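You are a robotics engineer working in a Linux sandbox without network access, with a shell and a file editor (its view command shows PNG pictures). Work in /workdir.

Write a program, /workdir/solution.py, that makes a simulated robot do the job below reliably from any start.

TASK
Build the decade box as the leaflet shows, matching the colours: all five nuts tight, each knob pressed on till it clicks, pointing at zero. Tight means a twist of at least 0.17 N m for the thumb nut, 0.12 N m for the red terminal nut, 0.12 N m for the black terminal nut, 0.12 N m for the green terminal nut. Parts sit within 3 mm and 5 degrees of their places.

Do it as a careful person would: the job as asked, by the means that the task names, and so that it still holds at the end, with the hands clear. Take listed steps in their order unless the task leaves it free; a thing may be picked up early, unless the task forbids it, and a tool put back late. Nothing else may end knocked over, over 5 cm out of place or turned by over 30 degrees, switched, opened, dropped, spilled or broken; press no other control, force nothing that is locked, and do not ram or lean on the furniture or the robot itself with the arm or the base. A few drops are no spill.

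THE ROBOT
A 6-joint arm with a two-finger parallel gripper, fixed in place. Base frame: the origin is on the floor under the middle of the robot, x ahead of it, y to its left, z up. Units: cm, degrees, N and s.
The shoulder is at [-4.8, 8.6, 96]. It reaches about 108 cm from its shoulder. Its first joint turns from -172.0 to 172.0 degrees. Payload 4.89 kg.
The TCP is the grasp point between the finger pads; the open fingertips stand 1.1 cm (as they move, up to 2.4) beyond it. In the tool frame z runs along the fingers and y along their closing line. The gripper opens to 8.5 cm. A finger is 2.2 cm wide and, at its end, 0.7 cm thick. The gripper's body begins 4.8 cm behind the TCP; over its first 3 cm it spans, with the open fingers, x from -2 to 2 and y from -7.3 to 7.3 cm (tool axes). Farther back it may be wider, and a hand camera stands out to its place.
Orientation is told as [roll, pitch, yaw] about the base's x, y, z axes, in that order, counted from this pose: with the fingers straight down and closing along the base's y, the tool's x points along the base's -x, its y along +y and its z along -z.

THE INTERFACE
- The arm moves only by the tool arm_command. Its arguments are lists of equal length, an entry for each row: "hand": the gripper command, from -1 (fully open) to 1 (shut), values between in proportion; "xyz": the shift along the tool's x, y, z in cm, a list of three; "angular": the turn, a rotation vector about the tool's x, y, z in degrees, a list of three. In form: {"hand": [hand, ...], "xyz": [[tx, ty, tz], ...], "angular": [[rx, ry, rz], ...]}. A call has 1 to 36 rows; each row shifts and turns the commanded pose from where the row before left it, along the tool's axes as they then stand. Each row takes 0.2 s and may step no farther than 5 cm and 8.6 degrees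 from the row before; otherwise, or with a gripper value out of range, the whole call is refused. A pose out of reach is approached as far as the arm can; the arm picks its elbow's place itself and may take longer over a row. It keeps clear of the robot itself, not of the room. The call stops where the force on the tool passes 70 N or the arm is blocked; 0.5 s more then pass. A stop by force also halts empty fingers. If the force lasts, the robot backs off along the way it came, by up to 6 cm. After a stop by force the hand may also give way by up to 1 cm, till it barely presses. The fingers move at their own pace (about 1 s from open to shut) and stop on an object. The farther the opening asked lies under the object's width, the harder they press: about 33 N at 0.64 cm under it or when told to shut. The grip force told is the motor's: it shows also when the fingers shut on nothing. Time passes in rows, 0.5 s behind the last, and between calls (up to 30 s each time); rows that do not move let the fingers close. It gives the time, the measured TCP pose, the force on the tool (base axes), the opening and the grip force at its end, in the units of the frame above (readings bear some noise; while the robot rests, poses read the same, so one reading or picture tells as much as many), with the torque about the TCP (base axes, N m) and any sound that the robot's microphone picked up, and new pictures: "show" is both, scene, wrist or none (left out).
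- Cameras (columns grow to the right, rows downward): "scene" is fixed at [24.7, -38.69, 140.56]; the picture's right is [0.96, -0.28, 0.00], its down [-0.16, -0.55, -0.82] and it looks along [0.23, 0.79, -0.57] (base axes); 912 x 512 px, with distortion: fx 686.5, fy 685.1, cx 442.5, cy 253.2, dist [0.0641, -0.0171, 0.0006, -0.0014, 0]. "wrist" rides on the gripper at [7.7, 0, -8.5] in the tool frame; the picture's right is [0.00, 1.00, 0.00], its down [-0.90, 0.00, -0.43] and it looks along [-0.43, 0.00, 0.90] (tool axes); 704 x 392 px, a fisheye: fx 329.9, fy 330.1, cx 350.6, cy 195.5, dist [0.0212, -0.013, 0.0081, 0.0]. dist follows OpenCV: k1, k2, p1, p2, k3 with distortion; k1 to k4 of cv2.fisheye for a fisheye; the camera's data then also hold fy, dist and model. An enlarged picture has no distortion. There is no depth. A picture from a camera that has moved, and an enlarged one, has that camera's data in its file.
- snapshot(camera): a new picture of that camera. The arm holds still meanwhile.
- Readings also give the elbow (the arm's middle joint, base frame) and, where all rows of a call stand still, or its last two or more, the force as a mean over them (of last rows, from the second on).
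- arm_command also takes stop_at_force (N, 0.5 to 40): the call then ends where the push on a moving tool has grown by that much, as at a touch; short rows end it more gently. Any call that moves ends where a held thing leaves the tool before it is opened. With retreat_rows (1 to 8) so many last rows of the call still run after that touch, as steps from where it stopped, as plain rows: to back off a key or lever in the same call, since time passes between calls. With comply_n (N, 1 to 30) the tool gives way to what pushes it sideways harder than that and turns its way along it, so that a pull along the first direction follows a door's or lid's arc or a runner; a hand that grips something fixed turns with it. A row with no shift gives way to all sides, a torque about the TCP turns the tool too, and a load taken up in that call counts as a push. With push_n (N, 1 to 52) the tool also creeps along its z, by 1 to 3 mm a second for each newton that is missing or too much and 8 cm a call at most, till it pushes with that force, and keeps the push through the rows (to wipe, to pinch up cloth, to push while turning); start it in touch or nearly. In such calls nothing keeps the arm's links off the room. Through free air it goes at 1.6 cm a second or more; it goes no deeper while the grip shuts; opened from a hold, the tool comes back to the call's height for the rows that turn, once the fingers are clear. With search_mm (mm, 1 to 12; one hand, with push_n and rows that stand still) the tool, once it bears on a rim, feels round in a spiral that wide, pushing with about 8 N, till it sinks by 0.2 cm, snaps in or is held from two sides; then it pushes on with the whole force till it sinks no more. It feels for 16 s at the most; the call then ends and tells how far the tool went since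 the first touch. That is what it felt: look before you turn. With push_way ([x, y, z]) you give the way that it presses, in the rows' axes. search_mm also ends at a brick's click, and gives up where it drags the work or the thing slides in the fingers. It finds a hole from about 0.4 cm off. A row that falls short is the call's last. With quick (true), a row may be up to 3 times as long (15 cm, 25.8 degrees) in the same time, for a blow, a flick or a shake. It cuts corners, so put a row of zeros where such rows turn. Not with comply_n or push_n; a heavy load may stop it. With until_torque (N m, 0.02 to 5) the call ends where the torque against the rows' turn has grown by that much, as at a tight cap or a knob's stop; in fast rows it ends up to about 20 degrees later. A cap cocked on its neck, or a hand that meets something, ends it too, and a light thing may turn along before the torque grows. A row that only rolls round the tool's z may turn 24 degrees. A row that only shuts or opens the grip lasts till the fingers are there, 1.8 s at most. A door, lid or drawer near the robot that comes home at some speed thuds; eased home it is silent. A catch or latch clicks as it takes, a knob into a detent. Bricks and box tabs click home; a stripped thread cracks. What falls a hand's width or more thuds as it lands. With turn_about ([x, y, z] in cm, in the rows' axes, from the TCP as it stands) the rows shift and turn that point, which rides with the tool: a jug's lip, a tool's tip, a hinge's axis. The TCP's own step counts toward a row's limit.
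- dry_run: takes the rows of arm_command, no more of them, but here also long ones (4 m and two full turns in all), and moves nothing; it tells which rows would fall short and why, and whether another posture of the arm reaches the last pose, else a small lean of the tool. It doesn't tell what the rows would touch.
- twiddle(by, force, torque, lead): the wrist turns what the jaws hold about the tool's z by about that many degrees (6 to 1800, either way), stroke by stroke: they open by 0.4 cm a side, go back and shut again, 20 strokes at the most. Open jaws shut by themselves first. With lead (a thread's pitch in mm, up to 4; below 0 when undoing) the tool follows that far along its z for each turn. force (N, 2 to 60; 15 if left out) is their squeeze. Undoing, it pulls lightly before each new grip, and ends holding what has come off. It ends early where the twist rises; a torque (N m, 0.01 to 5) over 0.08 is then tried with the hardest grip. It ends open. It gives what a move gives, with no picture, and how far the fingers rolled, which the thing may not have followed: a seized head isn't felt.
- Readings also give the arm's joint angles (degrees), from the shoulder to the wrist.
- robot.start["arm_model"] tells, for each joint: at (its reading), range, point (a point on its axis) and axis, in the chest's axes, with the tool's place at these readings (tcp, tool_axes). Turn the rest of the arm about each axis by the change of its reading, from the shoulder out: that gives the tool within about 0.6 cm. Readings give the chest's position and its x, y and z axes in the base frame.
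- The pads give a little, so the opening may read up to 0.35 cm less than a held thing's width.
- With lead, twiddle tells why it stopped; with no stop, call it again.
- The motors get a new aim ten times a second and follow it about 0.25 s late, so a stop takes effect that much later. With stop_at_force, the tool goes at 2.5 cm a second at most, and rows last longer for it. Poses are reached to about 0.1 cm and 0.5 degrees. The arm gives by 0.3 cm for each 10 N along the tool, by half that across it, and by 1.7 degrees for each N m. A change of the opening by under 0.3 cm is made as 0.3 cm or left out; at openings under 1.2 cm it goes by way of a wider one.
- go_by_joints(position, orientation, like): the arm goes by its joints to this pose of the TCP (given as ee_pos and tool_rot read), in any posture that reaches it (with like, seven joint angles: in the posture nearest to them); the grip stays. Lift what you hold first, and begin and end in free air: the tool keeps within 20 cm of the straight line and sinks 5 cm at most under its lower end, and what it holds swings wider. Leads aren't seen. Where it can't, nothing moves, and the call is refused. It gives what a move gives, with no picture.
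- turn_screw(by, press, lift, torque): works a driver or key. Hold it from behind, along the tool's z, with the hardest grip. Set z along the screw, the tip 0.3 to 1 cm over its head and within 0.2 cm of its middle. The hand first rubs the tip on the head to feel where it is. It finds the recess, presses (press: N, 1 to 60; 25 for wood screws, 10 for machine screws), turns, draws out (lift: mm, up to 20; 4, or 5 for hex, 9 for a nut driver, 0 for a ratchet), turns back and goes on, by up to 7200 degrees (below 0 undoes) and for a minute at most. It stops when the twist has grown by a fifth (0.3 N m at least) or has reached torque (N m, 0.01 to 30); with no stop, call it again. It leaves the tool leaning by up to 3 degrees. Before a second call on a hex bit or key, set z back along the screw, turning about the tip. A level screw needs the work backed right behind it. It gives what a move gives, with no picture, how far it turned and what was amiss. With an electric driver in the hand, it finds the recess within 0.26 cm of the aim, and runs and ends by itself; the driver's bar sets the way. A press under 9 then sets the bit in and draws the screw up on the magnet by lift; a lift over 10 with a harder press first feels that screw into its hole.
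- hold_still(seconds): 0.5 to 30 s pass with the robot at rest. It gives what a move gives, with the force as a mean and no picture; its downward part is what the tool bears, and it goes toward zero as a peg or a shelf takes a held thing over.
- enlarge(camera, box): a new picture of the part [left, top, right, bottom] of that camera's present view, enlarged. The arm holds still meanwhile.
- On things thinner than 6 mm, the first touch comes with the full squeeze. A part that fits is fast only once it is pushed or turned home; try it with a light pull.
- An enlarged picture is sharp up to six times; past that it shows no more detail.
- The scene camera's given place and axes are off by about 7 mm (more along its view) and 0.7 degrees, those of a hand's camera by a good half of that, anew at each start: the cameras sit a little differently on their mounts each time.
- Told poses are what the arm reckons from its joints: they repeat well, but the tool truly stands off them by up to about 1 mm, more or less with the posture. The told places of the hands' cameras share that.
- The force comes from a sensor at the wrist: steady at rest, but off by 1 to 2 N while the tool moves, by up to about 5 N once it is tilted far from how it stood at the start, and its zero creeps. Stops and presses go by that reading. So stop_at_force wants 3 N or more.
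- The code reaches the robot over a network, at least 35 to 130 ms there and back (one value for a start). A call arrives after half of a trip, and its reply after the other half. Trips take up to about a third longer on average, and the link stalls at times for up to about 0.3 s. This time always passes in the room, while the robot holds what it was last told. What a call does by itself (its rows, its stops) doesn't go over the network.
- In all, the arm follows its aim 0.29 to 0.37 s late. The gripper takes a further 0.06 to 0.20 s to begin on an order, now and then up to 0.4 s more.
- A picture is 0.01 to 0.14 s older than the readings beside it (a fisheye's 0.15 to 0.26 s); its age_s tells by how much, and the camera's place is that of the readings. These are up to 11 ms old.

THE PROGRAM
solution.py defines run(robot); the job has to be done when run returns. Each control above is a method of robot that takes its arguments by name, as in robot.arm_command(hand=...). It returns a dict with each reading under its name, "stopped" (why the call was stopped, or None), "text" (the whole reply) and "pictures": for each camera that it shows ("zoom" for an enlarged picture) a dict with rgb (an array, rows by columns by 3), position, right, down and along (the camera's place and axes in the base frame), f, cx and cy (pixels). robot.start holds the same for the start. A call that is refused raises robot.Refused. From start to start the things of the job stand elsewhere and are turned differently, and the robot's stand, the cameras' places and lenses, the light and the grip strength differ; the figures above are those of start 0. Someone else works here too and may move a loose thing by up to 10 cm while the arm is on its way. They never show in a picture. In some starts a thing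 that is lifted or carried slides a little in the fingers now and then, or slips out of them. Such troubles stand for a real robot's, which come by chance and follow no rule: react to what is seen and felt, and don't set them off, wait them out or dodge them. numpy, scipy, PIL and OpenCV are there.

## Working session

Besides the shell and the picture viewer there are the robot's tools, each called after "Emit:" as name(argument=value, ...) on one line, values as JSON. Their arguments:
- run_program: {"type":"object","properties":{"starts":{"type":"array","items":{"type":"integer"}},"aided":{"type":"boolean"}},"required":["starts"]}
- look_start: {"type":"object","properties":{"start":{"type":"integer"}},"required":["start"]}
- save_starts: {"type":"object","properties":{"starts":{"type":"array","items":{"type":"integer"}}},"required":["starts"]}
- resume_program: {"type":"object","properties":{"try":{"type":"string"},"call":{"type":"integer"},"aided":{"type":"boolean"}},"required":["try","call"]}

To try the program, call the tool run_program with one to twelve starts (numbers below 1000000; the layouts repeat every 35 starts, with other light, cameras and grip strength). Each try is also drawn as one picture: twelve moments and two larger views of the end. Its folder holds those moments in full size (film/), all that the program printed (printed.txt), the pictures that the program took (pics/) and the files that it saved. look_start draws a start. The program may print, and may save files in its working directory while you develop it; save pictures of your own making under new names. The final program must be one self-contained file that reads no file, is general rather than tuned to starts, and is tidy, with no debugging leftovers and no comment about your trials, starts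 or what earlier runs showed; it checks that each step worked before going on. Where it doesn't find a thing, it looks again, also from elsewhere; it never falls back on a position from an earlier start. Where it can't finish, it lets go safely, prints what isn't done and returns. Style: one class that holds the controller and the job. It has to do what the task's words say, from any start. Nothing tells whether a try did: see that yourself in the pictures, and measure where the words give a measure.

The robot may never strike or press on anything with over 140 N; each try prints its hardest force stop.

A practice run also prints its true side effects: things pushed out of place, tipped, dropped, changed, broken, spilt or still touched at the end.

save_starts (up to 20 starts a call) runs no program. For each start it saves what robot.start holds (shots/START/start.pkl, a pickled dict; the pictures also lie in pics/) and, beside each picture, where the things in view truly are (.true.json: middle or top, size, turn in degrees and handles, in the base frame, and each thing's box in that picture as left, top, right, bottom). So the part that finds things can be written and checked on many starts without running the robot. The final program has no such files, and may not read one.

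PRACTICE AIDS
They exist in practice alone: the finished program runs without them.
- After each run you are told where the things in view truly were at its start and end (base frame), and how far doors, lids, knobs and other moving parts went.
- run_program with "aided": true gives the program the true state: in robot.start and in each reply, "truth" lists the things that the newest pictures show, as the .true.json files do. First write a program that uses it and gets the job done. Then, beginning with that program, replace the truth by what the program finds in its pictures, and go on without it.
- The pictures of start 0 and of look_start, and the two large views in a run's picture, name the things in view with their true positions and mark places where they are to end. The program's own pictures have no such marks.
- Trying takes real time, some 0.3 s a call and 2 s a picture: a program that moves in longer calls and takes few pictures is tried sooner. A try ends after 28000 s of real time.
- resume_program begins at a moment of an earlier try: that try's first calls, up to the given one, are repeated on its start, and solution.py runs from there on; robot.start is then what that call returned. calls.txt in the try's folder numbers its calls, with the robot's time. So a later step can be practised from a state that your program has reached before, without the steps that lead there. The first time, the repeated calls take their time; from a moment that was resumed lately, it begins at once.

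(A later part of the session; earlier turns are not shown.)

Emit:
run_program(starts=[10,39,117,0,11,17,77,84,16,3,19,5], aided=true)

```text
start 10: the program ran to its end; ended at 1241 s after 527 calls; force stops 0; side effects: none; picture: runs/026_start10/film.png
truly, at the start (base frame, cm): steel case middle [79.5, 41.2, 77.3], turned -90.0 degrees; red switch deck middle [89.9, 51.3, 76.7], turned -46.0 degrees; yellow switch deck middle [61.8, 56.4, 76.7], turned -106.0 degrees; green switch deck middle [52.7, 65.0, 76.7], turned 56.0 degrees; blue switch deck middle [84.0, 57.6, 76.7], turned -41.0 degrees; dial panel middle [62.3, 41.5, 76.8], turned -85.0 degrees; red terminal collar middle [54.5, 56.8, 74.6], turned 51.0 degrees; black terminal collar middle [51.0, 48.8, 74.6], turned 161.0 degrees; green terminal collar middle [68.3, 25.7, 74.6], turned -164.0 degrees; thumb nut middle [81.6, 22.9, 74.8], turned -136.0 degrees; thumb nut middle [72.1, 20.1, 74.8], turned -73.0 degrees; red terminal nut middle [77.2, 15.8, 75.0], turned -129.0 degrees; black terminal nut middle [84.1, 13.7, 75.0], turned -118.0 degrees; green terminal nut middle [64.6, 22.2, 75.0], turned 7.0 degrees; red pointer knob middle [71.2, 56.2, 74.9], turned 10.0 degrees; yellow pointer knob middle [91.6, 62.4, 74.9], turned -151.0 degrees
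truly, at the end (base frame, cm): steel case middle [79.4, 41.3, 77.3], turned -90.0 degrees; dial panel middle [79.4, 41.2, 79.8], turned -90.0 degrees; red terminal collar middle [76.2, 45.5, 79.2], turned 21.0 degrees; black terminal collar middle [76.2, 41.2, 79.2], turned 160.0 degrees; green terminal collar middle [76.2, 37.1, 79.2], turned -165.0 degrees; thumb nut middle [75.8, 50.4, 79.4], turned -125.0 degrees; thumb nut middle [75.8, 32.2, 79.4], turned -96.0 degrees; red terminal nut middle [76.2, 45.5, 80.9], turned -113.0 degrees; black terminal nut middle [76.2, 41.3, 80.9], turned -106.0 degrees; green terminal nut middle [76.2, 37.1, 80.9], turned -13.0 degrees; red pointer knob middle [81.6, 48.2, 79.7], turned -89.0 degrees; yellow pointer knob middle [81.7, 43.6, 79.7], turned -91.0 degrees; green pointer knob middle [81.7, 39.0, 79.7], turned -91.0 degrees; blue pointer knob middle [81.7, 34.4, 79.7], turned -90.0 degrees; panel rest middle [62.3, 41.5, 74.7], turned -85.0 degrees; decade box leaflet middle [105.0, 48.5, 87.3], turned -91.0 degrees
Trouble: the blue deck slipped out of the fingers.
The decade box is built.

start 39: the program ran to its end; ended at 1189 s after 503 calls; force stops 0; side effects: none; picture: runs/026_start39/film.png
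truly, at the start (base frame, cm): steel case middle [68.5, 54.2, 77.3], turned -89.0 degrees; red switch deck middle [80.1, 67.4, 76.7], turned -168.0 degrees; yellow switch deck middle [54.6, 68.5, 76.7], turned -128.0 degrees; green switch deck middle [80.7, 75.5, 76.7], turned 18.0 degrees; blue switch deck middle [53.0, 75.3, 76.7], turned -57.0 degrees; dial panel middle [53.3, 50.5, 76.8], turned -92.0 degrees; red terminal collar middle [60.4, 29.5, 74.6], turned 79.0 degrees; black terminal collar middle [75.7, 26.1, 74.6], turned -30.0 degrees; green terminal collar middle [79.7, 21.8, 74.6], turned -64.0 degrees; thumb nut middle [81.7, 41.3, 74.8], turned -123.0 degrees; thumb nut middle [69.5, 34.0, 74.8], turned 36.0 degrees; red terminal nut middle [50.2, 31.8, 75.0], turned -161.0 degrees; black terminal nut middle [64.2, 38.6, 75.0], turned 55.0 degrees; green terminal nut middle [54.7, 31.3, 75.0], turned 163.0 degrees; red pointer knob middle [61.0, 74.4, 74.9], turned 81.0 degrees; yellow pointer knob middle [71.9, 71.1, 74.9], turned -134.0 degrees
truly, at the end (base frame, cm): steel case middle [68.3, 54.2, 77.3], turned -89.0 degrees; dial panel middle [68.4, 54.2, 79.8], turned -90.0 degrees; red terminal collar middle [65.1, 58.4, 79.2], turned 110.0 degrees; black terminal collar middle [65.1, 54.2, 79.2], turned 1.0 degrees; green terminal collar middle [65.2, 49.9, 79.2], turned -35.0 degrees; thumb nut middle [64.8, 45.0, 79.4], turned 159.0 degrees; thumb nut middle [64.6, 63.2, 79.4], turned 48.0 degrees; red terminal nut middle [65.0, 58.3, 80.9], turned -177.0 degrees; black terminal nut middle [65.1, 54.1, 80.9], turned 36.0 degrees; green terminal nut middle [65.1, 49.9, 80.9], turned 142.0 degrees; red pointer knob middle [70.5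, 61.1, 79.7], turned -89.0 degrees; yellow pointer knob middle [70.5, 56.6, 79.7], turned -89.0 degrees; green pointer knob middle [70.5, 51.9, 79.7], turned -89.0 degrees; blue pointer knob middle [70.6, 47.4, 79.7], turned -91.0 degrees; panel rest middle [53.3, 50.5, 74.7], turned -92.0 degrees; decade box leaflet middle [96.5, 49.9, 87.3], turned -94.0 degrees
Trouble: the red knob slipped out of the fingers.
The decade box is built.

start 117: the program ran to its end; ended at 1365 s after 550 calls; force stops 0; side effects: none; picture: runs/026_start117/film.png
truly, at the start (base frame, cm): steel case middle [64.1, 47.3, 77.3], turned -91.0 degrees; red switch deck middle [59.4, 67.9, 76.7], turned 146.0 degrees; yellow switch deck middle [38.4, 70.8, 76.7], turned -138.0 degrees; green switch deck middle [73.7, 51.5, 76.7], turned 161.0 degrees; blue switch deck middle [72.5, 65.4, 76.7], turned -135.0 degrees; dial panel middle [43.5, 48.5, 76.8], turned -85.0 degrees; red terminal collar middle [56.4, 11.8, 74.6], turned -84.0 degrees; black terminal collar middle [65.9, 30.2, 74.6], turned -177.0 degrees; green terminal collar middle [57.0, 18.9, 74.6], turned 35.0 degrees; thumb nut middle [74.4, 38.0, 74.8], turned 146.0 degrees; thumb nut middle [82.3, 21.2, 74.8], turned 163.0 degrees; red terminal nut middle [41.8, 28.8, 75.0], turned 51.0 degrees; black terminal nut middle [72.8, 30.9, 75.0], turned -79.0 degrees; green terminal nut middle [49.7, 31.5, 75.0], turned 131.0 degrees; red pointer knob middle [47.6, 71.6, 74.9], turned 152.0 degrees; yellow pointer knob middle [66.9, 70.8, 74.9], turned -69.0 degrees
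truly, at the end (base frame, cm): steel case middle [63.9, 47.4, 77.3], turned -91.0 degrees; dial panel middle [63.9, 47.3, 79.8], turned -91.0 degrees; red terminal collar middle [60.8, 51.7, 79.2], turned -56.0 degrees; black terminal collar middle [60.7, 47.4, 79.2], turned -148.0 degrees; green terminal collar middle [60.6, 43.2, 79.2], turned 64.0 degrees; thumb nut middle [60.5, 56.5, 79.4], turned 153.0 degrees; thumb nut middle [60.1, 38.3, 79.4], turned 167.0 degrees; red terminal nut middle [60.8, 51.6, 80.9], turned 56.0 degrees; black terminal nut middle [60.7, 47.4, 80.9], turned -97.0 degrees; green terminal nut middle [60.6, 43.2, 80.9], turned 107.0 degrees; red pointer knob middle [66.3, 54.3, 79.7], turned -91.0 degrees; yellow pointer knob middle [66.2, 49.7, 79.7], turned -91.0 degrees; green pointer knob middle [66.1, 45.1, 79.7], turned -91.0 degrees; blue pointer knob middle [66.0, 40.5, 79.7], turned -92.0 degrees; decade box leaflet middle [90.6, 50.4, 87.3], turned -83.0 degrees; panel rest middle [43.5, 48.5, 74.7], turned -85.0 degrees
Trouble: the red deck slipped out of the fingers.
Trouble: the blue deck slipped out of the fingers.
Trouble: the fingers didn't close on the red terminal nut.
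Trouble: the green knob slipped out of the fingers.
The decade box is built.

start 0: the program ran to its end; ended at 1161 s after 499 calls; force stops 0; side effects: none; picture: runs/026_start0/film.png
truly, at the start (base frame, cm): steel case middle [64.7, 39.6, 77.3], turned -90.0 degrees; red switch deck middle [64.6, 60.1, 76.7], turned -29.0 degrees; yellow switch deck middle [37.7, 38.9, 76.7], turned -62.0 degrees; green switch deck middle [45.7, 57.9, 76.7], turned 26.0 degrees; blue switch deck middle [71.8, 55.7, 76.7], turned 153.0 degrees; dial panel middle [50.2, 40.1, 76.8], turned -92.0 degrees; red terminal collar middle [38.1, 23.6, 74.6], turned -117.0 degrees; black terminal collar middle [48.2, 25.9, 74.6], turned 51.0 degrees; green terminal collar middle [37.5, 30.9, 74.6], turned 41.0 degrees; thumb nut middle [75.9, 23.5, 74.8], turned 126.0 degrees; thumb nut middle [75.6, 15.3, 74.8], turned -77.0 degrees; red terminal nut middle [65.3, 21.5, 75.0], turned -167.0 degrees; black terminal nut middle [66.7, 6.0, 75.0], turned -116.0 degrees; green terminal nut middle [54.0, 16.0, 75.0], turned 54.0 degrees; red pointer knob middle [53.9, 64.1, 74.9], turned 125.0 degrees; yellow pointer knob middle [81.4, 66.2, 74.9], turned -65.0 degrees
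truly, at the end (base frame, cm): steel case middle [64.6, 39.6, 77.3], turned -90.0 degrees; dial panel middle [64.5, 39.6, 79.8], turned -90.0 degrees; red terminal collar middle [61.3, 43.8, 79.2], turned -116.0 degrees; black terminal collar middle [61.4, 39.6, 79.2], turned -34.0 degrees; green terminal collar middle [61.4, 35.4, 79.2], turned 42.0 degrees; thumb nut middle [60.9, 48.6, 79.4], turned 137.0 degrees; thumb nut middle [61.0, 30.4, 79.4], turned -69.0 degrees; red terminal nut middle [61.3, 43.7, 80.9], turned -153.0 degrees; black terminal nut middle [61.4, 39.5, 80.9], turned -102.0 degrees; green terminal nut middle [61.4, 35.3, 80.9], turned 63.0 degrees; red pointer knob middle [66.7, 46.5, 79.7], turned -91.0 degrees; yellow pointer knob middle [66.8, 41.9, 79.7], turned -89.0 degrees; green pointer knob middle [66.8, 37.3, 79.7], turned -89.0 degrees; blue pointer knob middle [66.8, 32.7, 79.7], turned -89.0 degrees; panel rest middle [50.2, 40.1, 74.7], turned -92.0 degrees; decade box leaflet middle [90.8, 39.1, 87.3], turned -88.0 degrees
Trouble: the fingers didn't close on the black collar.
The decade box is built.

start 11: the program ran to its end; ended at 1174 s after 437 calls; force stops 0; side effects: none; picture: runs/026_start11/film.png
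truly, at the start (base frame, cm): steel case middle [64.1, 44.0, 77.3], turned -89.0 degrees; red switch deck middle [38.8, 47.4, 76.7], turned 98.0 degrees; yellow switch deck middle [61.9, 59.9, 76.7], turned -18.0 degrees; green switch deck middle [45.3, 69.7, 76.7], turned 3.0 degrees; blue switch deck middle [74.3, 58.7, 76.7], turned 104.0 degrees; dial panel middle [50.3, 49.0, 76.8], turned -85.0 degrees; red terminal collar middle [37.4, 18.2, 74.6], turned -99.0 degrees; black terminal collar middle [61.1, 25.2, 74.6], turned -51.0 degrees; green terminal collar middle [74.3, 52.9, 74.6], turned -24.0 degrees; thumb nut middle [75.2, 38.9, 74.8], turned 84.0 degrees; thumb nut middle [71.8, 27.1, 74.8], turned 151.0 degrees; red terminal nut middle [47.1, 33.7, 75.0], turned 111.0 degrees; black terminal nut middle [74.1, 20.8, 75.0], turned 116.0 degrees; green terminal nut middle [49.7, 26.8, 75.0], turned 120.0 degrees; red pointer knob middle [50.9, 67.4, 74.9], turned 61.0 degrees; yellow pointer knob middle [70.6, 66.8, 74.9], turned -158.0 degrees
truly, at the end (base frame, cm): steel case middle [63.9, 44.0, 77.3], turned -89.0 degrees; dial panel middle [63.9, 44.0, 79.8], turned -89.0 degrees; red terminal collar middle [60.6, 48.2, 79.2], turned -74.0 degrees; black terminal collar middle [60.7, 43.9, 79.2], turned -50.0 degrees; green terminal collar middle [60.8, 39.7, 79.2], turned -24.0 degrees; thumb nut middle [60.2, 53.0, 79.4], turned 61.0 degrees; thumb nut middle [60.4, 34.8, 79.4], turned 156.0 degrees; red terminal nut middle [60.6, 48.1, 80.9], turned 89.0 degrees; black terminal nut middle [60.7, 43.9, 80.9], turned 128.0 degrees; green terminal nut middle [60.8, 39.7, 80.9], turned 70.0 degrees; red pointer knob middle [66.1, 50.9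, 79.7], turned -88.0 degrees; yellow pointer knob middle [66.1, 46.3, 79.7], turned -87.0 degrees; green pointer knob middle [66.2, 41.7, 79.7], turned -87.0 degrees; blue pointer knob middle [66.2, 37.1, 79.7], turned -90.0 degrees; decade box leaflet middle [89.5, 43.1, 87.3], turned -86.0 degrees; panel rest middle [50.3, 49.0, 74.7], turned -85.0 degrees
The decade box is built.

start 17: the program ran to its end; ended at 1482 s after 574 calls; force stops 0; side effects: none; picture: runs/026_start17/film.png
truly, at the start (base frame, cm): steel case middle [68.9, 40.7, 77.3], turned -91.0 degrees; red switch deck middle [75.6, 58.9, 76.7], turned -100.0 degrees; yellow switch deck middle [43.6, 52.2, 76.7], turned -76.0 degrees; green switch deck middle [67.1, 70.9, 76.7], turned 167.0 degrees; blue switch deck middle [42.5, 36.2, 76.7], turned 82.0 degrees; dial panel middle [54.4, 45.9, 76.8], turned -98.0 degrees; red terminal collar middle [68.2, 55.5, 74.6], turned -156.0 degrees; black terminal collar middle [44.4, 24.1, 74.6], turned 83.0 degrees; green terminal collar middle [77.9, 30.5, 74.6], turned 64.0 degrees; thumb nut middle [68.6, 23.4, 74.8], turned -62.0 degrees; thumb nut middle [79.2, 17.2, 74.8], turned -89.0 degrees; red terminal nut middle [63.0, 24.2, 75.0], turned 82.0 degrees; black terminal nut middle [61.6, 17.9, 75.0], turned 58.0 degrees; green terminal nut middle [69.1, 7.0, 75.0], turned -72.0 degrees; red pointer knob middle [58.6, 65.2, 74.9], turned -58.0 degrees; yellow pointer knob middle [79.7, 65.7, 74.9], turned 133.0 degrees
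truly, at the end (base frame, cm): steel case middle [68.9, 40.7, 77.3], turned -91.0 degrees; dial panel middle [68.8, 40.8, 79.8], turned -92.0 degrees; red terminal collar middle [65.8, 45.0, 79.2], turned -157.0 degrees; black terminal collar middle [65.7, 40.8, 79.2], turned 82.0 degrees; green terminal collar middle [65.5, 36.5, 79.2], turned 63.0 degrees; thumb nut middle [65.5, 49.9, 79.4], turned -112.0 degrees; thumb nut middle [65.0, 31.7, 79.4], turned -90.0 degrees; red terminal nut middle [65.8, 45.0, 80.9], turned 50.0 degrees; black terminal nut middle [65.7, 40.8, 80.9], turned 68.0 degrees; green terminal nut middle [65.6, 36.6, 80.9], turned -62.0 degrees; red pointer knob middle [71.3, 47.6, 79.7], turned -91.0 degrees; yellow pointer knob middle [71.2, 43.0, 79.7], turned -91.0 degrees; green pointer knob middle [71.0, 38.4, 79.7], turned -92.0 degrees; blue pointer knob middle [70.9, 33.8, 79.7], turned -92.0 degrees; panel rest middle [54.4, 45.9, 74.7], turned -98.0 degrees; decade box leaflet middle [94.2, 45.3, 87.3], turned -87.0 degrees
Trouble INJECTED drop of blue deck row 8 of 19 [50.403 35.207 86.983]
Trouble: the blue deck slipped out of the fingers.
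Trouble INJECTED drop of brass thumb nut row 6 of 17 [77.392 19.195 85.231]
Trouble: the brass thumb nut slipped out of the fingers.
Trouble INJECTED drop of red terminal nut row 6 of 17 [63.706 27.125 85.271]
Trouble: the red terminal nut slipped out of the fingers.
Trouble INJECTED drop of yellow knob row 5 of 16 [79.343 65.28  85.268]
Trouble: the yellow knob slipped out of the fingers.
Trouble: the yellow knob slipped out of the fingers.
The decade box is built.

start 77: the program ran to its end; ended at 1886 s after 696 calls; force stops 0; side effects: none; picture: runs/026_start77/film.png
truly, at the start (base frame, cm): steel case middle [72.6, -25.8, 77.3], turned -133.0 degrees; red switch deck middle [83.0, -12.2, 76.7], turned -109.0 degrees; yellow switch deck middle [75.9, -0.9, 76.7], turned -148.0 degrees; green switch deck middle [81.8, 1.8, 76.7], turned -148.0 degrees; blue switch deck middle [91.3, -20.1, 76.7], turned -136.0 degrees; dial panel middle [63.4, -9.6, 76.8], turned -130.0 degrees; red terminal collar middle [56.2, -31.2, 74.6], turned -121.0 degrees; black terminal collar middle [48.9, -32.9, 74.6], turned -122.0 degrees; green terminal collar middle [45.1, -41.4, 74.6], turned -178.0 degrees; thumb nut middle [75.5, -36.8, 74.8], turned -106.0 degrees; thumb nut middle [67.3, -41.0, 74.8], turned 28.0 degrees; red terminal nut middle [53.7, -28.1, 75.0], turned -160.0 degrees; black terminal nut middle [58.4, -35.1, 75.0], turned -154.0 degrees; green terminal nut middle [56.2, -24.6, 75.0], turned -65.0 degrees; red pointer knob middle [74.1, 11.1, 74.9], turned 40.0 degrees; yellow pointer knob middle [94.3, -9.1, 74.9], turned -7.0 degrees
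truly, at the end (base frame, cm): steel case middle [72.4, -25.7, 77.3], turned -133.0 degrees; dial panel middle [72.5, -25.7, 79.8], turned -133.0 degrees; red terminal collar middle [72.9, -20.5, 79.2], turned -103.0 degrees; black terminal collar middle [70.1, -23.5, 79.2], turned -96.0 degrees; green terminal collar middle [67.2, -26.7, 79.2], turned -161.0 degrees; thumb nut middle [63.6, -30.0, 79.4], turned -139.0 degrees; thumb nut middle [75.9, -16.6, 79.4], turned 27.0 degrees; red terminal nut middle [72.9, -20.5, 80.9], turned -160.0 degrees; black terminal nut middle [70.0, -23.6, 80.9], turned -109.0 degrees; green terminal nut middle [67.2, -26.7, 80.9], turned -66.0 degrees; red pointer knob middle [78.7, -22.2, 79.7], turned -132.0 degrees; yellow pointer knob middle [75.6, -25.6, 79.7], turned -133.0 degrees; green pointer knob middle [72.5, -28.9, 79.7], turned -133.0 degrees; blue pointer knob middle [69.4, -32.3, 79.7], turned -134.0 degrees; decade box leaflet middle [96.0, -35.5, 87.3], turned -136.0 degrees; panel rest middle [63.4, -9.6, 74.7], turned -130.0 degrees
Trouble: the yellow deck isn't where it was.
Trouble INJECTED drop of green deck row 5 of 16 [81.955  1.498 87.058]
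Trouble: the green deck slipped out of the fingers.
Trouble: the green deck wouldn't go onto its place.
Trouble INJECTED drop of white panel row 9 of 20 [ 77.15  -14.047  85.118]
Trouble: the white panel slipped out of the fingers.
Trouble INJECTED drop of black collar row 5 of 16 [ 49.019 -32.822  85.052]
Trouble: the black collar slipped out of the fingers.
Trouble: the black terminal nut slipped out of the fingers.
Trouble INJECTED drop of green terminal nut row 5 of 16 [ 56.196 -24.434  85.351]
Trouble: the green terminal nut slipped out of the fingers.
Trouble: the green knob slipped out of the fingers.
Trouble INJECTED drop of blue knob row 5 of 16 [87.451 -2.228 85.221]
Trouble: the blue knob slipped out of the fingers.
The decade box is built.

start 84: the program ran to its end; ended at 1780 s after 704 calls; force stops 0; side effects: none; picture: runs/026_start84/film.png
truly, at the start (base frame, cm): steel case middle [63.9, 37.7, 77.3], turned -94.0 degrees; red switch deck middle [38.8, 57.1, 76.7], turned -176.0 degrees; yellow switch deck middle [72.6, 62.5, 76.7], turned -93.0 degrees; green switch deck middle [72.1, 52.6, 76.7], turned -106.0 degrees; blue switch deck middle [39.6, 45.8, 76.7], turned -97.0 degrees; dial panel middle [49.8, 39.6, 76.8], turned -87.0 degrees; red terminal collar middle [60.4, 9.5, 74.6], turned 85.0 degrees; black terminal collar middle [71.0, 11.8, 74.6], turned 102.0 degrees; green terminal collar middle [40.3, 34.9, 74.6], turned -146.0 degrees; thumb nut middle [74.0, 38.7, 74.8], turned -75.0 degrees; thumb nut middle [74.2, 29.3, 74.8], turned 70.0 degrees; red terminal nut middle [50.9, 15.9, 75.0], turned 153.0 degrees; black terminal nut middle [54.7, 23.1, 75.0], turned -139.0 degrees; green terminal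 nut middle [64.3, 14.8, 75.0], turned 84.0 degrees; red pointer knob middle [44.4, 59.2, 74.9], turned 158.0 degrees; yellow pointer knob middle [53.9, 60.2, 74.9], turned -71.0 degrees
truly, at the end (base frame, cm): steel case middle [63.9, 37.7, 77.3], turned -94.0 degrees; dial panel middle [63.8, 37.7, 79.8], turned -93.0 degrees; black terminal collar middle [60.6, 37.9, 79.2], turned 129.0 degrees; green terminal collar middle [60.5, 33.7, 79.2], turned -158.0 degrees; thumb nut middle [59.7, 28.9, 79.4], turned 48.0 degrees; black terminal nut middle [60.7, 37.9, 80.9], turned -128.0 degrees; green terminal nut middle [60.4, 33.7, 80.9], turned 58.0 degrees; red pointer knob middle [66.5, 44.5, 79.7], turned -94.0 degrees; yellow pointer knob middle [66.2, 39.9, 79.7], turned -94.0 degrees; green pointer knob middle [66.0, 35.3, 79.7], turned -93.0 degrees; blue pointer knob middle [65.7, 30.7, 79.7], turned -94.0 degrees; panel rest middle [49.8, 39.6, 74.7], turned -87.0 degrees; decade box leaflet middle [89.2, 38.8, 87.3], turned -88.0 degrees; clear guard middle [68.0, -9.2, 77.5], turned 0.0 degrees
Trouble INJECTED drop of yellow deck row 13 of 24 [68.284 39.89  87.11 ]
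Trouble: the yellow deck slipped out of the fingers.
Trouble: the yellow deck slipped out of the fingers.
Trouble INJECTED drop of brass thumb nut row 11 of 22 [62.93  46.984 85.34 ]
Trouble: the brass thumb nut slipped out of the fingers.
Trouble: the brass thumb nut wouldn't go onto its place.
Trouble INJECTED drop of green collar row 5 of 16 [40.277 34.846 85.051]
Trouble: the green collar slipped out of the fingers.
Trouble: the green terminal nut slipped out of the fingers.
Trouble INJECTED drop of red knob row 18 of 29 [67.056 46.421 85.13 ]
Trouble: the red knob slipped out of the fingers.
The decade box is built.

start 16: the program ran to its end; ended at 1586 s after 649 calls; force stops 0; side effects: none; picture: runs/026_start16/film.png
truly, at the start (base frame, cm): steel case middle [78.9, 42.5, 77.3], turned -91.0 degrees; red switch deck middle [77.0, 73.7, 76.7], turned 109.0 degrees; yellow switch deck middle [62.1, 53.7, 76.7], turned 161.0 degrees; green switch deck middle [68.4, 53.4, 76.7], turned -120.0 degrees; blue switch deck middle [54.6, 53.2, 76.7], turned -179.0 degrees; dial panel middle [63.0, 34.3, 76.8], turned -84.0 degrees; red terminal collar middle [52.1, 45.3, 74.6], turned 115.0 degrees; black terminal collar middle [81.8, 26.7, 74.6], turned -15.0 degrees; green terminal collar middle [86.5, 16.7, 74.6], turned -115.0 degrees; thumb nut middle [88.5, 32.2, 74.8], turned 44.0 degrees; thumb nut middle [84.3, 22.3, 74.8], turned -132.0 degrees; red terminal nut middle [52.3, 25.1, 75.0], turned -90.0 degrees; black terminal nut middle [77.8, 27.2, 75.0], turned 86.0 degrees; green terminal nut middle [79.1, 17.1, 75.0], turned -40.0 degrees; red pointer knob middle [67.6, 60.6, 74.9], turned -83.0 degrees; yellow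 pointer knob middle [82.6, 63.1, 74.9], turned -92.0 degrees
truly, at the end (base frame, cm): steel case middle [78.7, 42.5, 77.3], turned -91.0 degrees; dial panel middle [78.7, 42.5, 79.8], turned -91.0 degrees; red terminal collar middle [75.5, 46.8, 79.2], turned 136.0 degrees; black terminal collar middle [75.5, 42.6, 79.2], turned -16.0 degrees; green terminal collar middle [75.5, 38.3, 79.2], turned -85.0 degrees; thumb nut middle [75.2, 51.7, 79.4], turned 54.0 degrees; thumb nut middle [75.0, 33.5, 79.4], turned 177.0 degrees; red terminal nut middle [75.5, 46.8, 80.9], turned -108.0 degrees; black terminal nut middle [75.5, 42.6, 80.9], turned 67.0 degrees; green terminal nut middle [75.5, 38.4, 80.9], turned -28.0 degrees; red pointer knob middle [81.0, 49.4, 79.7], turned -90.0 degrees; yellow pointer knob middle [80.9, 44.9, 79.7], turned -91.0 degrees; green pointer knob middle [80.9, 40.3, 79.7], turned -91.0 degrees; blue pointer knob middle [80.9, 35.7, 79.7], turned -90.0 degrees; panel rest middle [63.0, 34.3, 74.7], turned -84.0 degrees; decade box leaflet middle [105.5, 44.9, 87.3], turned -99.0 degrees
Trouble INJECTED drop of red deck row 8 of 19 [75.65  73.338 94.136]
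Trouble: the red deck slipped out of the fingers.
Trouble INJECTED drop of brass thumb nut row 5 of 16 [84.232 22.269 85.33 ]
Trouble: the brass thumb nut slipped out of the fingers.
Trouble: the fingers didn't close on the red collar.
Trouble INJECTED drop of red collar row 5 of 16 [55.651 39.171 85.042]
Trouble: the red collar slipped out of the fingers.
Trouble INJECTED drop of yellow knob row 5 of 16 [81.98  62.759 85.361]
Trouble: the yellow knob slipped out of the fingers.
The decade box is built.

start 3: the program ran to its end; ended at 1466 s after 585 calls; force stops 0; side effects: none; picture: runs/026_start3/film.png
truly, at the start (base frame, cm): steel case middle [65.6, 57.1, 77.3], turned 98.0 degrees; red switch deck middle [45.9, 79.3, 76.7], turned 66.0 degrees; yellow switch deck middle [38.1, 68.6, 76.7], turned -157.0 degrees; green switch deck middle [68.6, 79.8, 76.7], turned -2.0 degrees; blue switch deck middle [38.4, 57.9, 76.7], turned -48.0 degrees; dial panel middle [50.3, 54.7, 76.8], turned -86.0 degrees; red terminal collar middle [59.1, 37.9, 74.6], turned 138.0 degrees; black terminal collar middle [39.8, 39.6, 74.6], turned 27.0 degrees; green terminal collar middle [53.9, 23.1, 74.6], turned -75.0 degrees; thumb nut middle [63.7, 39.6, 74.8], turned -125.0 degrees; thumb nut middle [74.7, 36.5, 74.8], turned -176.0 degrees; red terminal nut middle [47.0, 38.3, 75.0], turned 113.0 degrees; black terminal nut middle [62.0, 32.8, 75.0], turned -28.0 degrees; green terminal nut middle [52.3, 37.0, 75.0], turned -27.0 degrees; red pointer knob middle [51.8, 75.2, 74.9], turned -169.0 degrees; yellow pointer knob middle [75.9, 67.9, 74.9], turned 54.0 degrees
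truly, at the end (base frame, cm): steel case middle [65.7, 57.0, 77.3], turned 97.0 degrees; dial panel middle [65.8, 57.0, 79.8], turned 97.0 degrees; red terminal collar middle [69.4, 53.2, 79.2], turned 145.0 degrees; black terminal collar middle [68.9, 57.4, 79.2], turned 34.0 degrees; green terminal collar middle [68.3, 61.6, 79.2], turned -69.0 degrees; thumb nut middle [70.4, 48.4, 79.4], turned -98.0 degrees; thumb nut middle [68.1, 66.5, 79.4], turned 166.0 degrees; red terminal nut middle [69.4, 53.2, 80.9], turned 97.0 degrees; black terminal nut middle [68.9, 57.4, 80.9], turned -32.0 degrees; green terminal nut middle [68.3, 61.6, 80.9], turned -41.0 degrees; red pointer knob middle [64.3, 49.8, 79.7], turned 97.0 degrees; yellow pointer knob middle [63.8, 54.5, 79.7], turned 98.0 degrees; green pointer knob middle [63.2, 59.0, 79.7], turned 98.0 degrees; blue pointer knob middle [62.6, 63.6, 79.7], turned 98.0 degrees; panel rest middle [50.3, 54.7, 74.7], turned -86.0 degrees; yellow banana plug middle [55.8, 86.1, 74.7], turned -90.0 degrees
Trouble INJECTED drop of green deck row 5 of 16 [68.043 79.422 87.186]
Trouble: the green deck slipped out of the fingers.
Trouble INJECTED drop of brass thumb nut row 5 of 16 [63.612 39.496 85.271]
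Trouble: the brass thumb nut slipped out of the fingers.
Trouble INJECTED drop of black terminal nut row 14 of 25 [69.111 53.319 87.62 ]
Trouble: the black terminal nut slipped out of the fingers.
Trouble INJECTED drop of green knob row 5 of 16 [54.502 80.127 85.33 ]
Trouble: the green knob slipped out of the fingers.
The decade box is built.

start 19: the program ran to its end; ended at 1421 s after 575 calls; force stops 0; side effects: none; picture: runs/026_start19/film.png
truly, at the start (base frame, cm): steel case middle [76.9, 40.0, 77.3], turned -96.0 degrees; red switch deck middle [69.7, 59.5, 76.7], turned 87.0 degrees; yellow switch deck middle [76.7, 71.7, 76.7], turned 98.0 degrees; green switch deck middle [80.2, 55.9, 76.7], turned -133.0 degrees; blue switch deck middle [53.9, 42.4, 76.7], turned 173.0 degrees; dial panel middle [63.0, 41.2, 76.8], turned -90.0 degrees; red terminal collar middle [85.3, 19.8, 74.6], turned 61.0 degrees; black terminal collar middle [77.6, 11.3, 74.6], turned 65.0 degrees; green terminal collar middle [64.7, 24.1, 74.6], turned 28.0 degrees; thumb nut middle [77.8, 24.2, 74.8], turned -160.0 degrees; thumb nut middle [96.3, 16.1, 74.8], turned 86.0 degrees; red terminal nut middle [56.7, 19.1, 75.0], turned -85.0 degrees; black terminal nut middle [76.8, 20.0, 75.0], turned -19.0 degrees; green terminal nut middle [66.6, 13.6, 75.0], turned 39.0 degrees; red pointer knob middle [59.7, 56.0, 74.9], turned 164.0 degrees; yellow pointer knob middle [85.9, 59.5, 74.9], turned -136.0 degrees
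truly, at the end (base frame, cm): steel case middle [76.8, 40.0, 77.3], turned -96.0 degrees; dial panel middle [76.9, 40.0, 79.8], turned -96.0 degrees; red terminal collar middle [74.0, 44.5, 79.2], turned 85.0 degrees; black terminal collar middle [73.6, 40.3, 79.2], turned 89.0 degrees; green terminal collar middle [73.1, 36.1, 79.2], turned -153.0 degrees; thumb nut middle [74.1, 49.4, 79.4], turned -118.0 degrees; thumb nut middle [72.2, 31.3, 79.4], turned 98.0 degrees; red terminal nut middle [74.0, 44.5, 80.9], turned -81.0 degrees; black terminal nut middle [73.6, 40.3, 80.9], turned -46.0 degrees; green terminal nut middle [73.1, 36.1, 80.9], turned 42.0 degrees; red pointer knob middle [79.7, 46.7, 79.7], turned -96.0 degrees; yellow pointer knob middle [79.2, 42.1, 79.7], turned -97.0 degrees; green pointer knob middle [78.8, 37.5, 79.7], turned -97.0 degrees; blue pointer knob middle [78.2, 32.9, 79.7], turned -97.0 degrees; panel rest middle [63.0, 41.2, 74.7], turned -90.0 degrees; decade box leaflet middle [103.3, 41.5, 87.3], turned -95.0 degrees
Trouble: the red deck isn't where it was.
Trouble INJECTED drop of yellow deck row 5 of 16 [75.504 71.553 87.166]
Trouble: the yellow deck slipped out of the fingers.
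Trouble INJECTED drop of brass thumb nut row 6 of 17 [95.218 15.952 87.742]
Trouble: the brass thumb nut slipped out of the fingers.
Trouble INJECTED drop of green collar row 5 of 16 [64.613 24.175 85.062]
Trouble: the green collar slipped out of the fingers.
Trouble INJECTED drop of blue knob row 5 of 16 [78.256 63.342 85.36 ]
Trouble: the blue knob slipped out of the fingers.
The decade box is built.

start 5: the program ran to its end; ended at 1667 s after 643 calls; force stops 0; side effects: none; picture: runs/026_start5/film.png
truly, at the start (base frame, cm): steel case middle [67.9, 51.4, 77.3], turned -81.0 degrees; red switch deck middle [79.1, 58.9, 76.7], turned -90.0 degrees; yellow switch deck middle [42.3, 48.5, 76.7], turned -25.0 degrees; green switch deck middle [71.4, 75.1, 76.7], turned -7.0 degrees; blue switch deck middle [46.6, 75.2, 76.7], turned 71.0 degrees; dial panel middle [52.6, 49.9, 76.8], turned -87.0 degrees; red terminal collar middle [57.9, 33.4, 74.6], turned -150.0 degrees; black terminal collar middle [79.7, 47.0, 74.6], turned -40.0 degrees; green terminal collar middle [68.3, 24.2, 74.6], turned 108.0 degrees; thumb nut middle [77.7, 35.7, 74.8], turned 59.0 degrees; thumb nut middle [69.8, 36.7, 74.8], turned -77.0 degrees; red terminal nut middle [57.6, 27.7, 75.0], turned -71.0 degrees; black terminal nut middle [71.4, 31.6, 75.0], turned -180.0 degrees; green terminal nut middle [63.8, 29.3, 75.0], turned 88.0 degrees; red pointer knob middle [59.5, 74.9, 74.9], turned 36.0 degrees; yellow pointer knob middle [69.7, 67.6, 74.9], turned 121.0 degrees
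truly, at the end (base frame, cm): steel case middle [67.8, 51.4, 77.3], turned -81.0 degrees; dial panel middle [67.9, 51.4, 79.8], turned -81.0 degrees; red terminal collar middle [64.0, 55.0, 79.2], turned -141.0 degrees; black terminal collar middle [64.6, 50.9, 79.2], turned -40.0 degrees; green terminal collar middle [65.3, 46.7, 79.2], turned 117.0 degrees; thumb nut middle [62.8, 59.8, 79.4], turned 49.0 degrees; thumb nut middle [65.7, 41.8, 79.4], turned -60.0 degrees; red terminal nut middle [64.0, 55.0, 80.9], turned -35.0 degrees; black terminal nut middle [64.7, 50.8, 80.9], turned 173.0 degrees; green terminal nut middle [65.4, 46.7, 80.9], turned 80.0 degrees; red pointer knob middle [68.9, 58.6, 79.7], turned -82.0 degrees; yellow pointer knob middle [69.7, 54.0, 79.7], turned -81.0 degrees; green pointer knob middle [70.4, 49.5, 79.7], turned -81.0 degrees; blue pointer knob middle [71.2, 45.0, 79.7], turned -81.0 degrees; panel rest middle [52.6, 49.9, 74.7], turned -87.0 degrees; decade box leaflet middle [95.1, 53.5, 87.3], turned -82.0 degrees
Trouble: the red deck slipped out of the fingers.
Trouble INJECTED drop of blue deck row 22 of 33 [72.901 44.119 86.95 ]
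Trouble: the blue deck slipped out of the fingers.
Trouble INJECTED drop of black collar row 12 of 23 [66.618 50.612 84.88 ]
Trouble: the black collar slipped out of the fingers.
Trouble INJECTED drop of red terminal nut row 5 of 16 [57.614 27.786 85.351]
Trouble: the red terminal nut slipped out of the fingers.
Trouble: the red terminal nut slipped out of the fingers.
Trouble INJECTED drop of red knob row 5 of 16 [59.607 74.572 85.25 ]
Trouble: the red knob slipped out of the fingers.
The decade box is built.
```

```bash
cd /workdir && ls && wc -l src/*.py && cat dev/build.sh dev/mk.sh dev/plan.py && ls runs | tail -30
```

```text
debug.txt
dev
pics
runs
shots
solution.py
src
start0
view
   84 src/a_geometry.py
  311 src/b_models.py
  193 src/c_pictures.py
  213 src/d_finding.py
  790 src/e_builder.py
 1591 total
#!/bin/sh
cd /workdir; cat src/[a-z]_*.py > ${1:-dev/lib.py}
#!/bin/sh
cd /workdir; dev/build.sh; cat dev/lib.py dev/debug.py dev/plan.py > solution.py; echo "LIMIT = ${1:-None}" >> solution.py
python3 - >> solution.py <<'P'
import pickle
exec(open('/workdir/dev/plan.py').read())
print('_EE =', {k: tuple(pickle.load(open(f'/workdir/shots/{k}/start.pkl','rb'))['ee_pos'][:2]) for k in [0, *PLAN]})
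P
python3 -c "import ast;ast.parse(open('solution.py').read())"
# part index: 0-3 decks, 4 panel, 5-6 thumb nuts, 7-9 collars, 10-12 terminal nuts, 13-16 knobs
PLAN = {17: {3: 0.15, 6: 0.1, 10: 0.1, 14: 0.0},
        77: {2: 0.0, 4: 0.5, 8: 0.0, 12: 0.05, 16: 0.0},
        84: {1: 0.7, 5: 0.8, 9: 0.0, 13: 0.9},
        16: {0: 0.0, 6: 0.0, 7: 0.0, 14: 0.0},
        3: {2: 0.0, 5: 0.0, 11: 0.6, 15: 0.0},
        19: {1: 0.0, 6: 0.0, 9: 0.0, 16: 0.0},
        5: {3: 0.85, 8: 0.9, 10: 0.0, 13: 0.0}}
DRAG = {}
024_start41
024_start43
024_start72
024_start77
024_start83
024_start84
025_start10
025_start11
025_start117
025_start121
025_start17
025_start18
025_start39
025_start43
025_start72
025_start77
025_start8
025_start84
026_start0
026_start10
026_start11
026_start117
026_start16
026_start17
026_start19
026_start3
026_start39
026_start5
026_start77
026_start84
```

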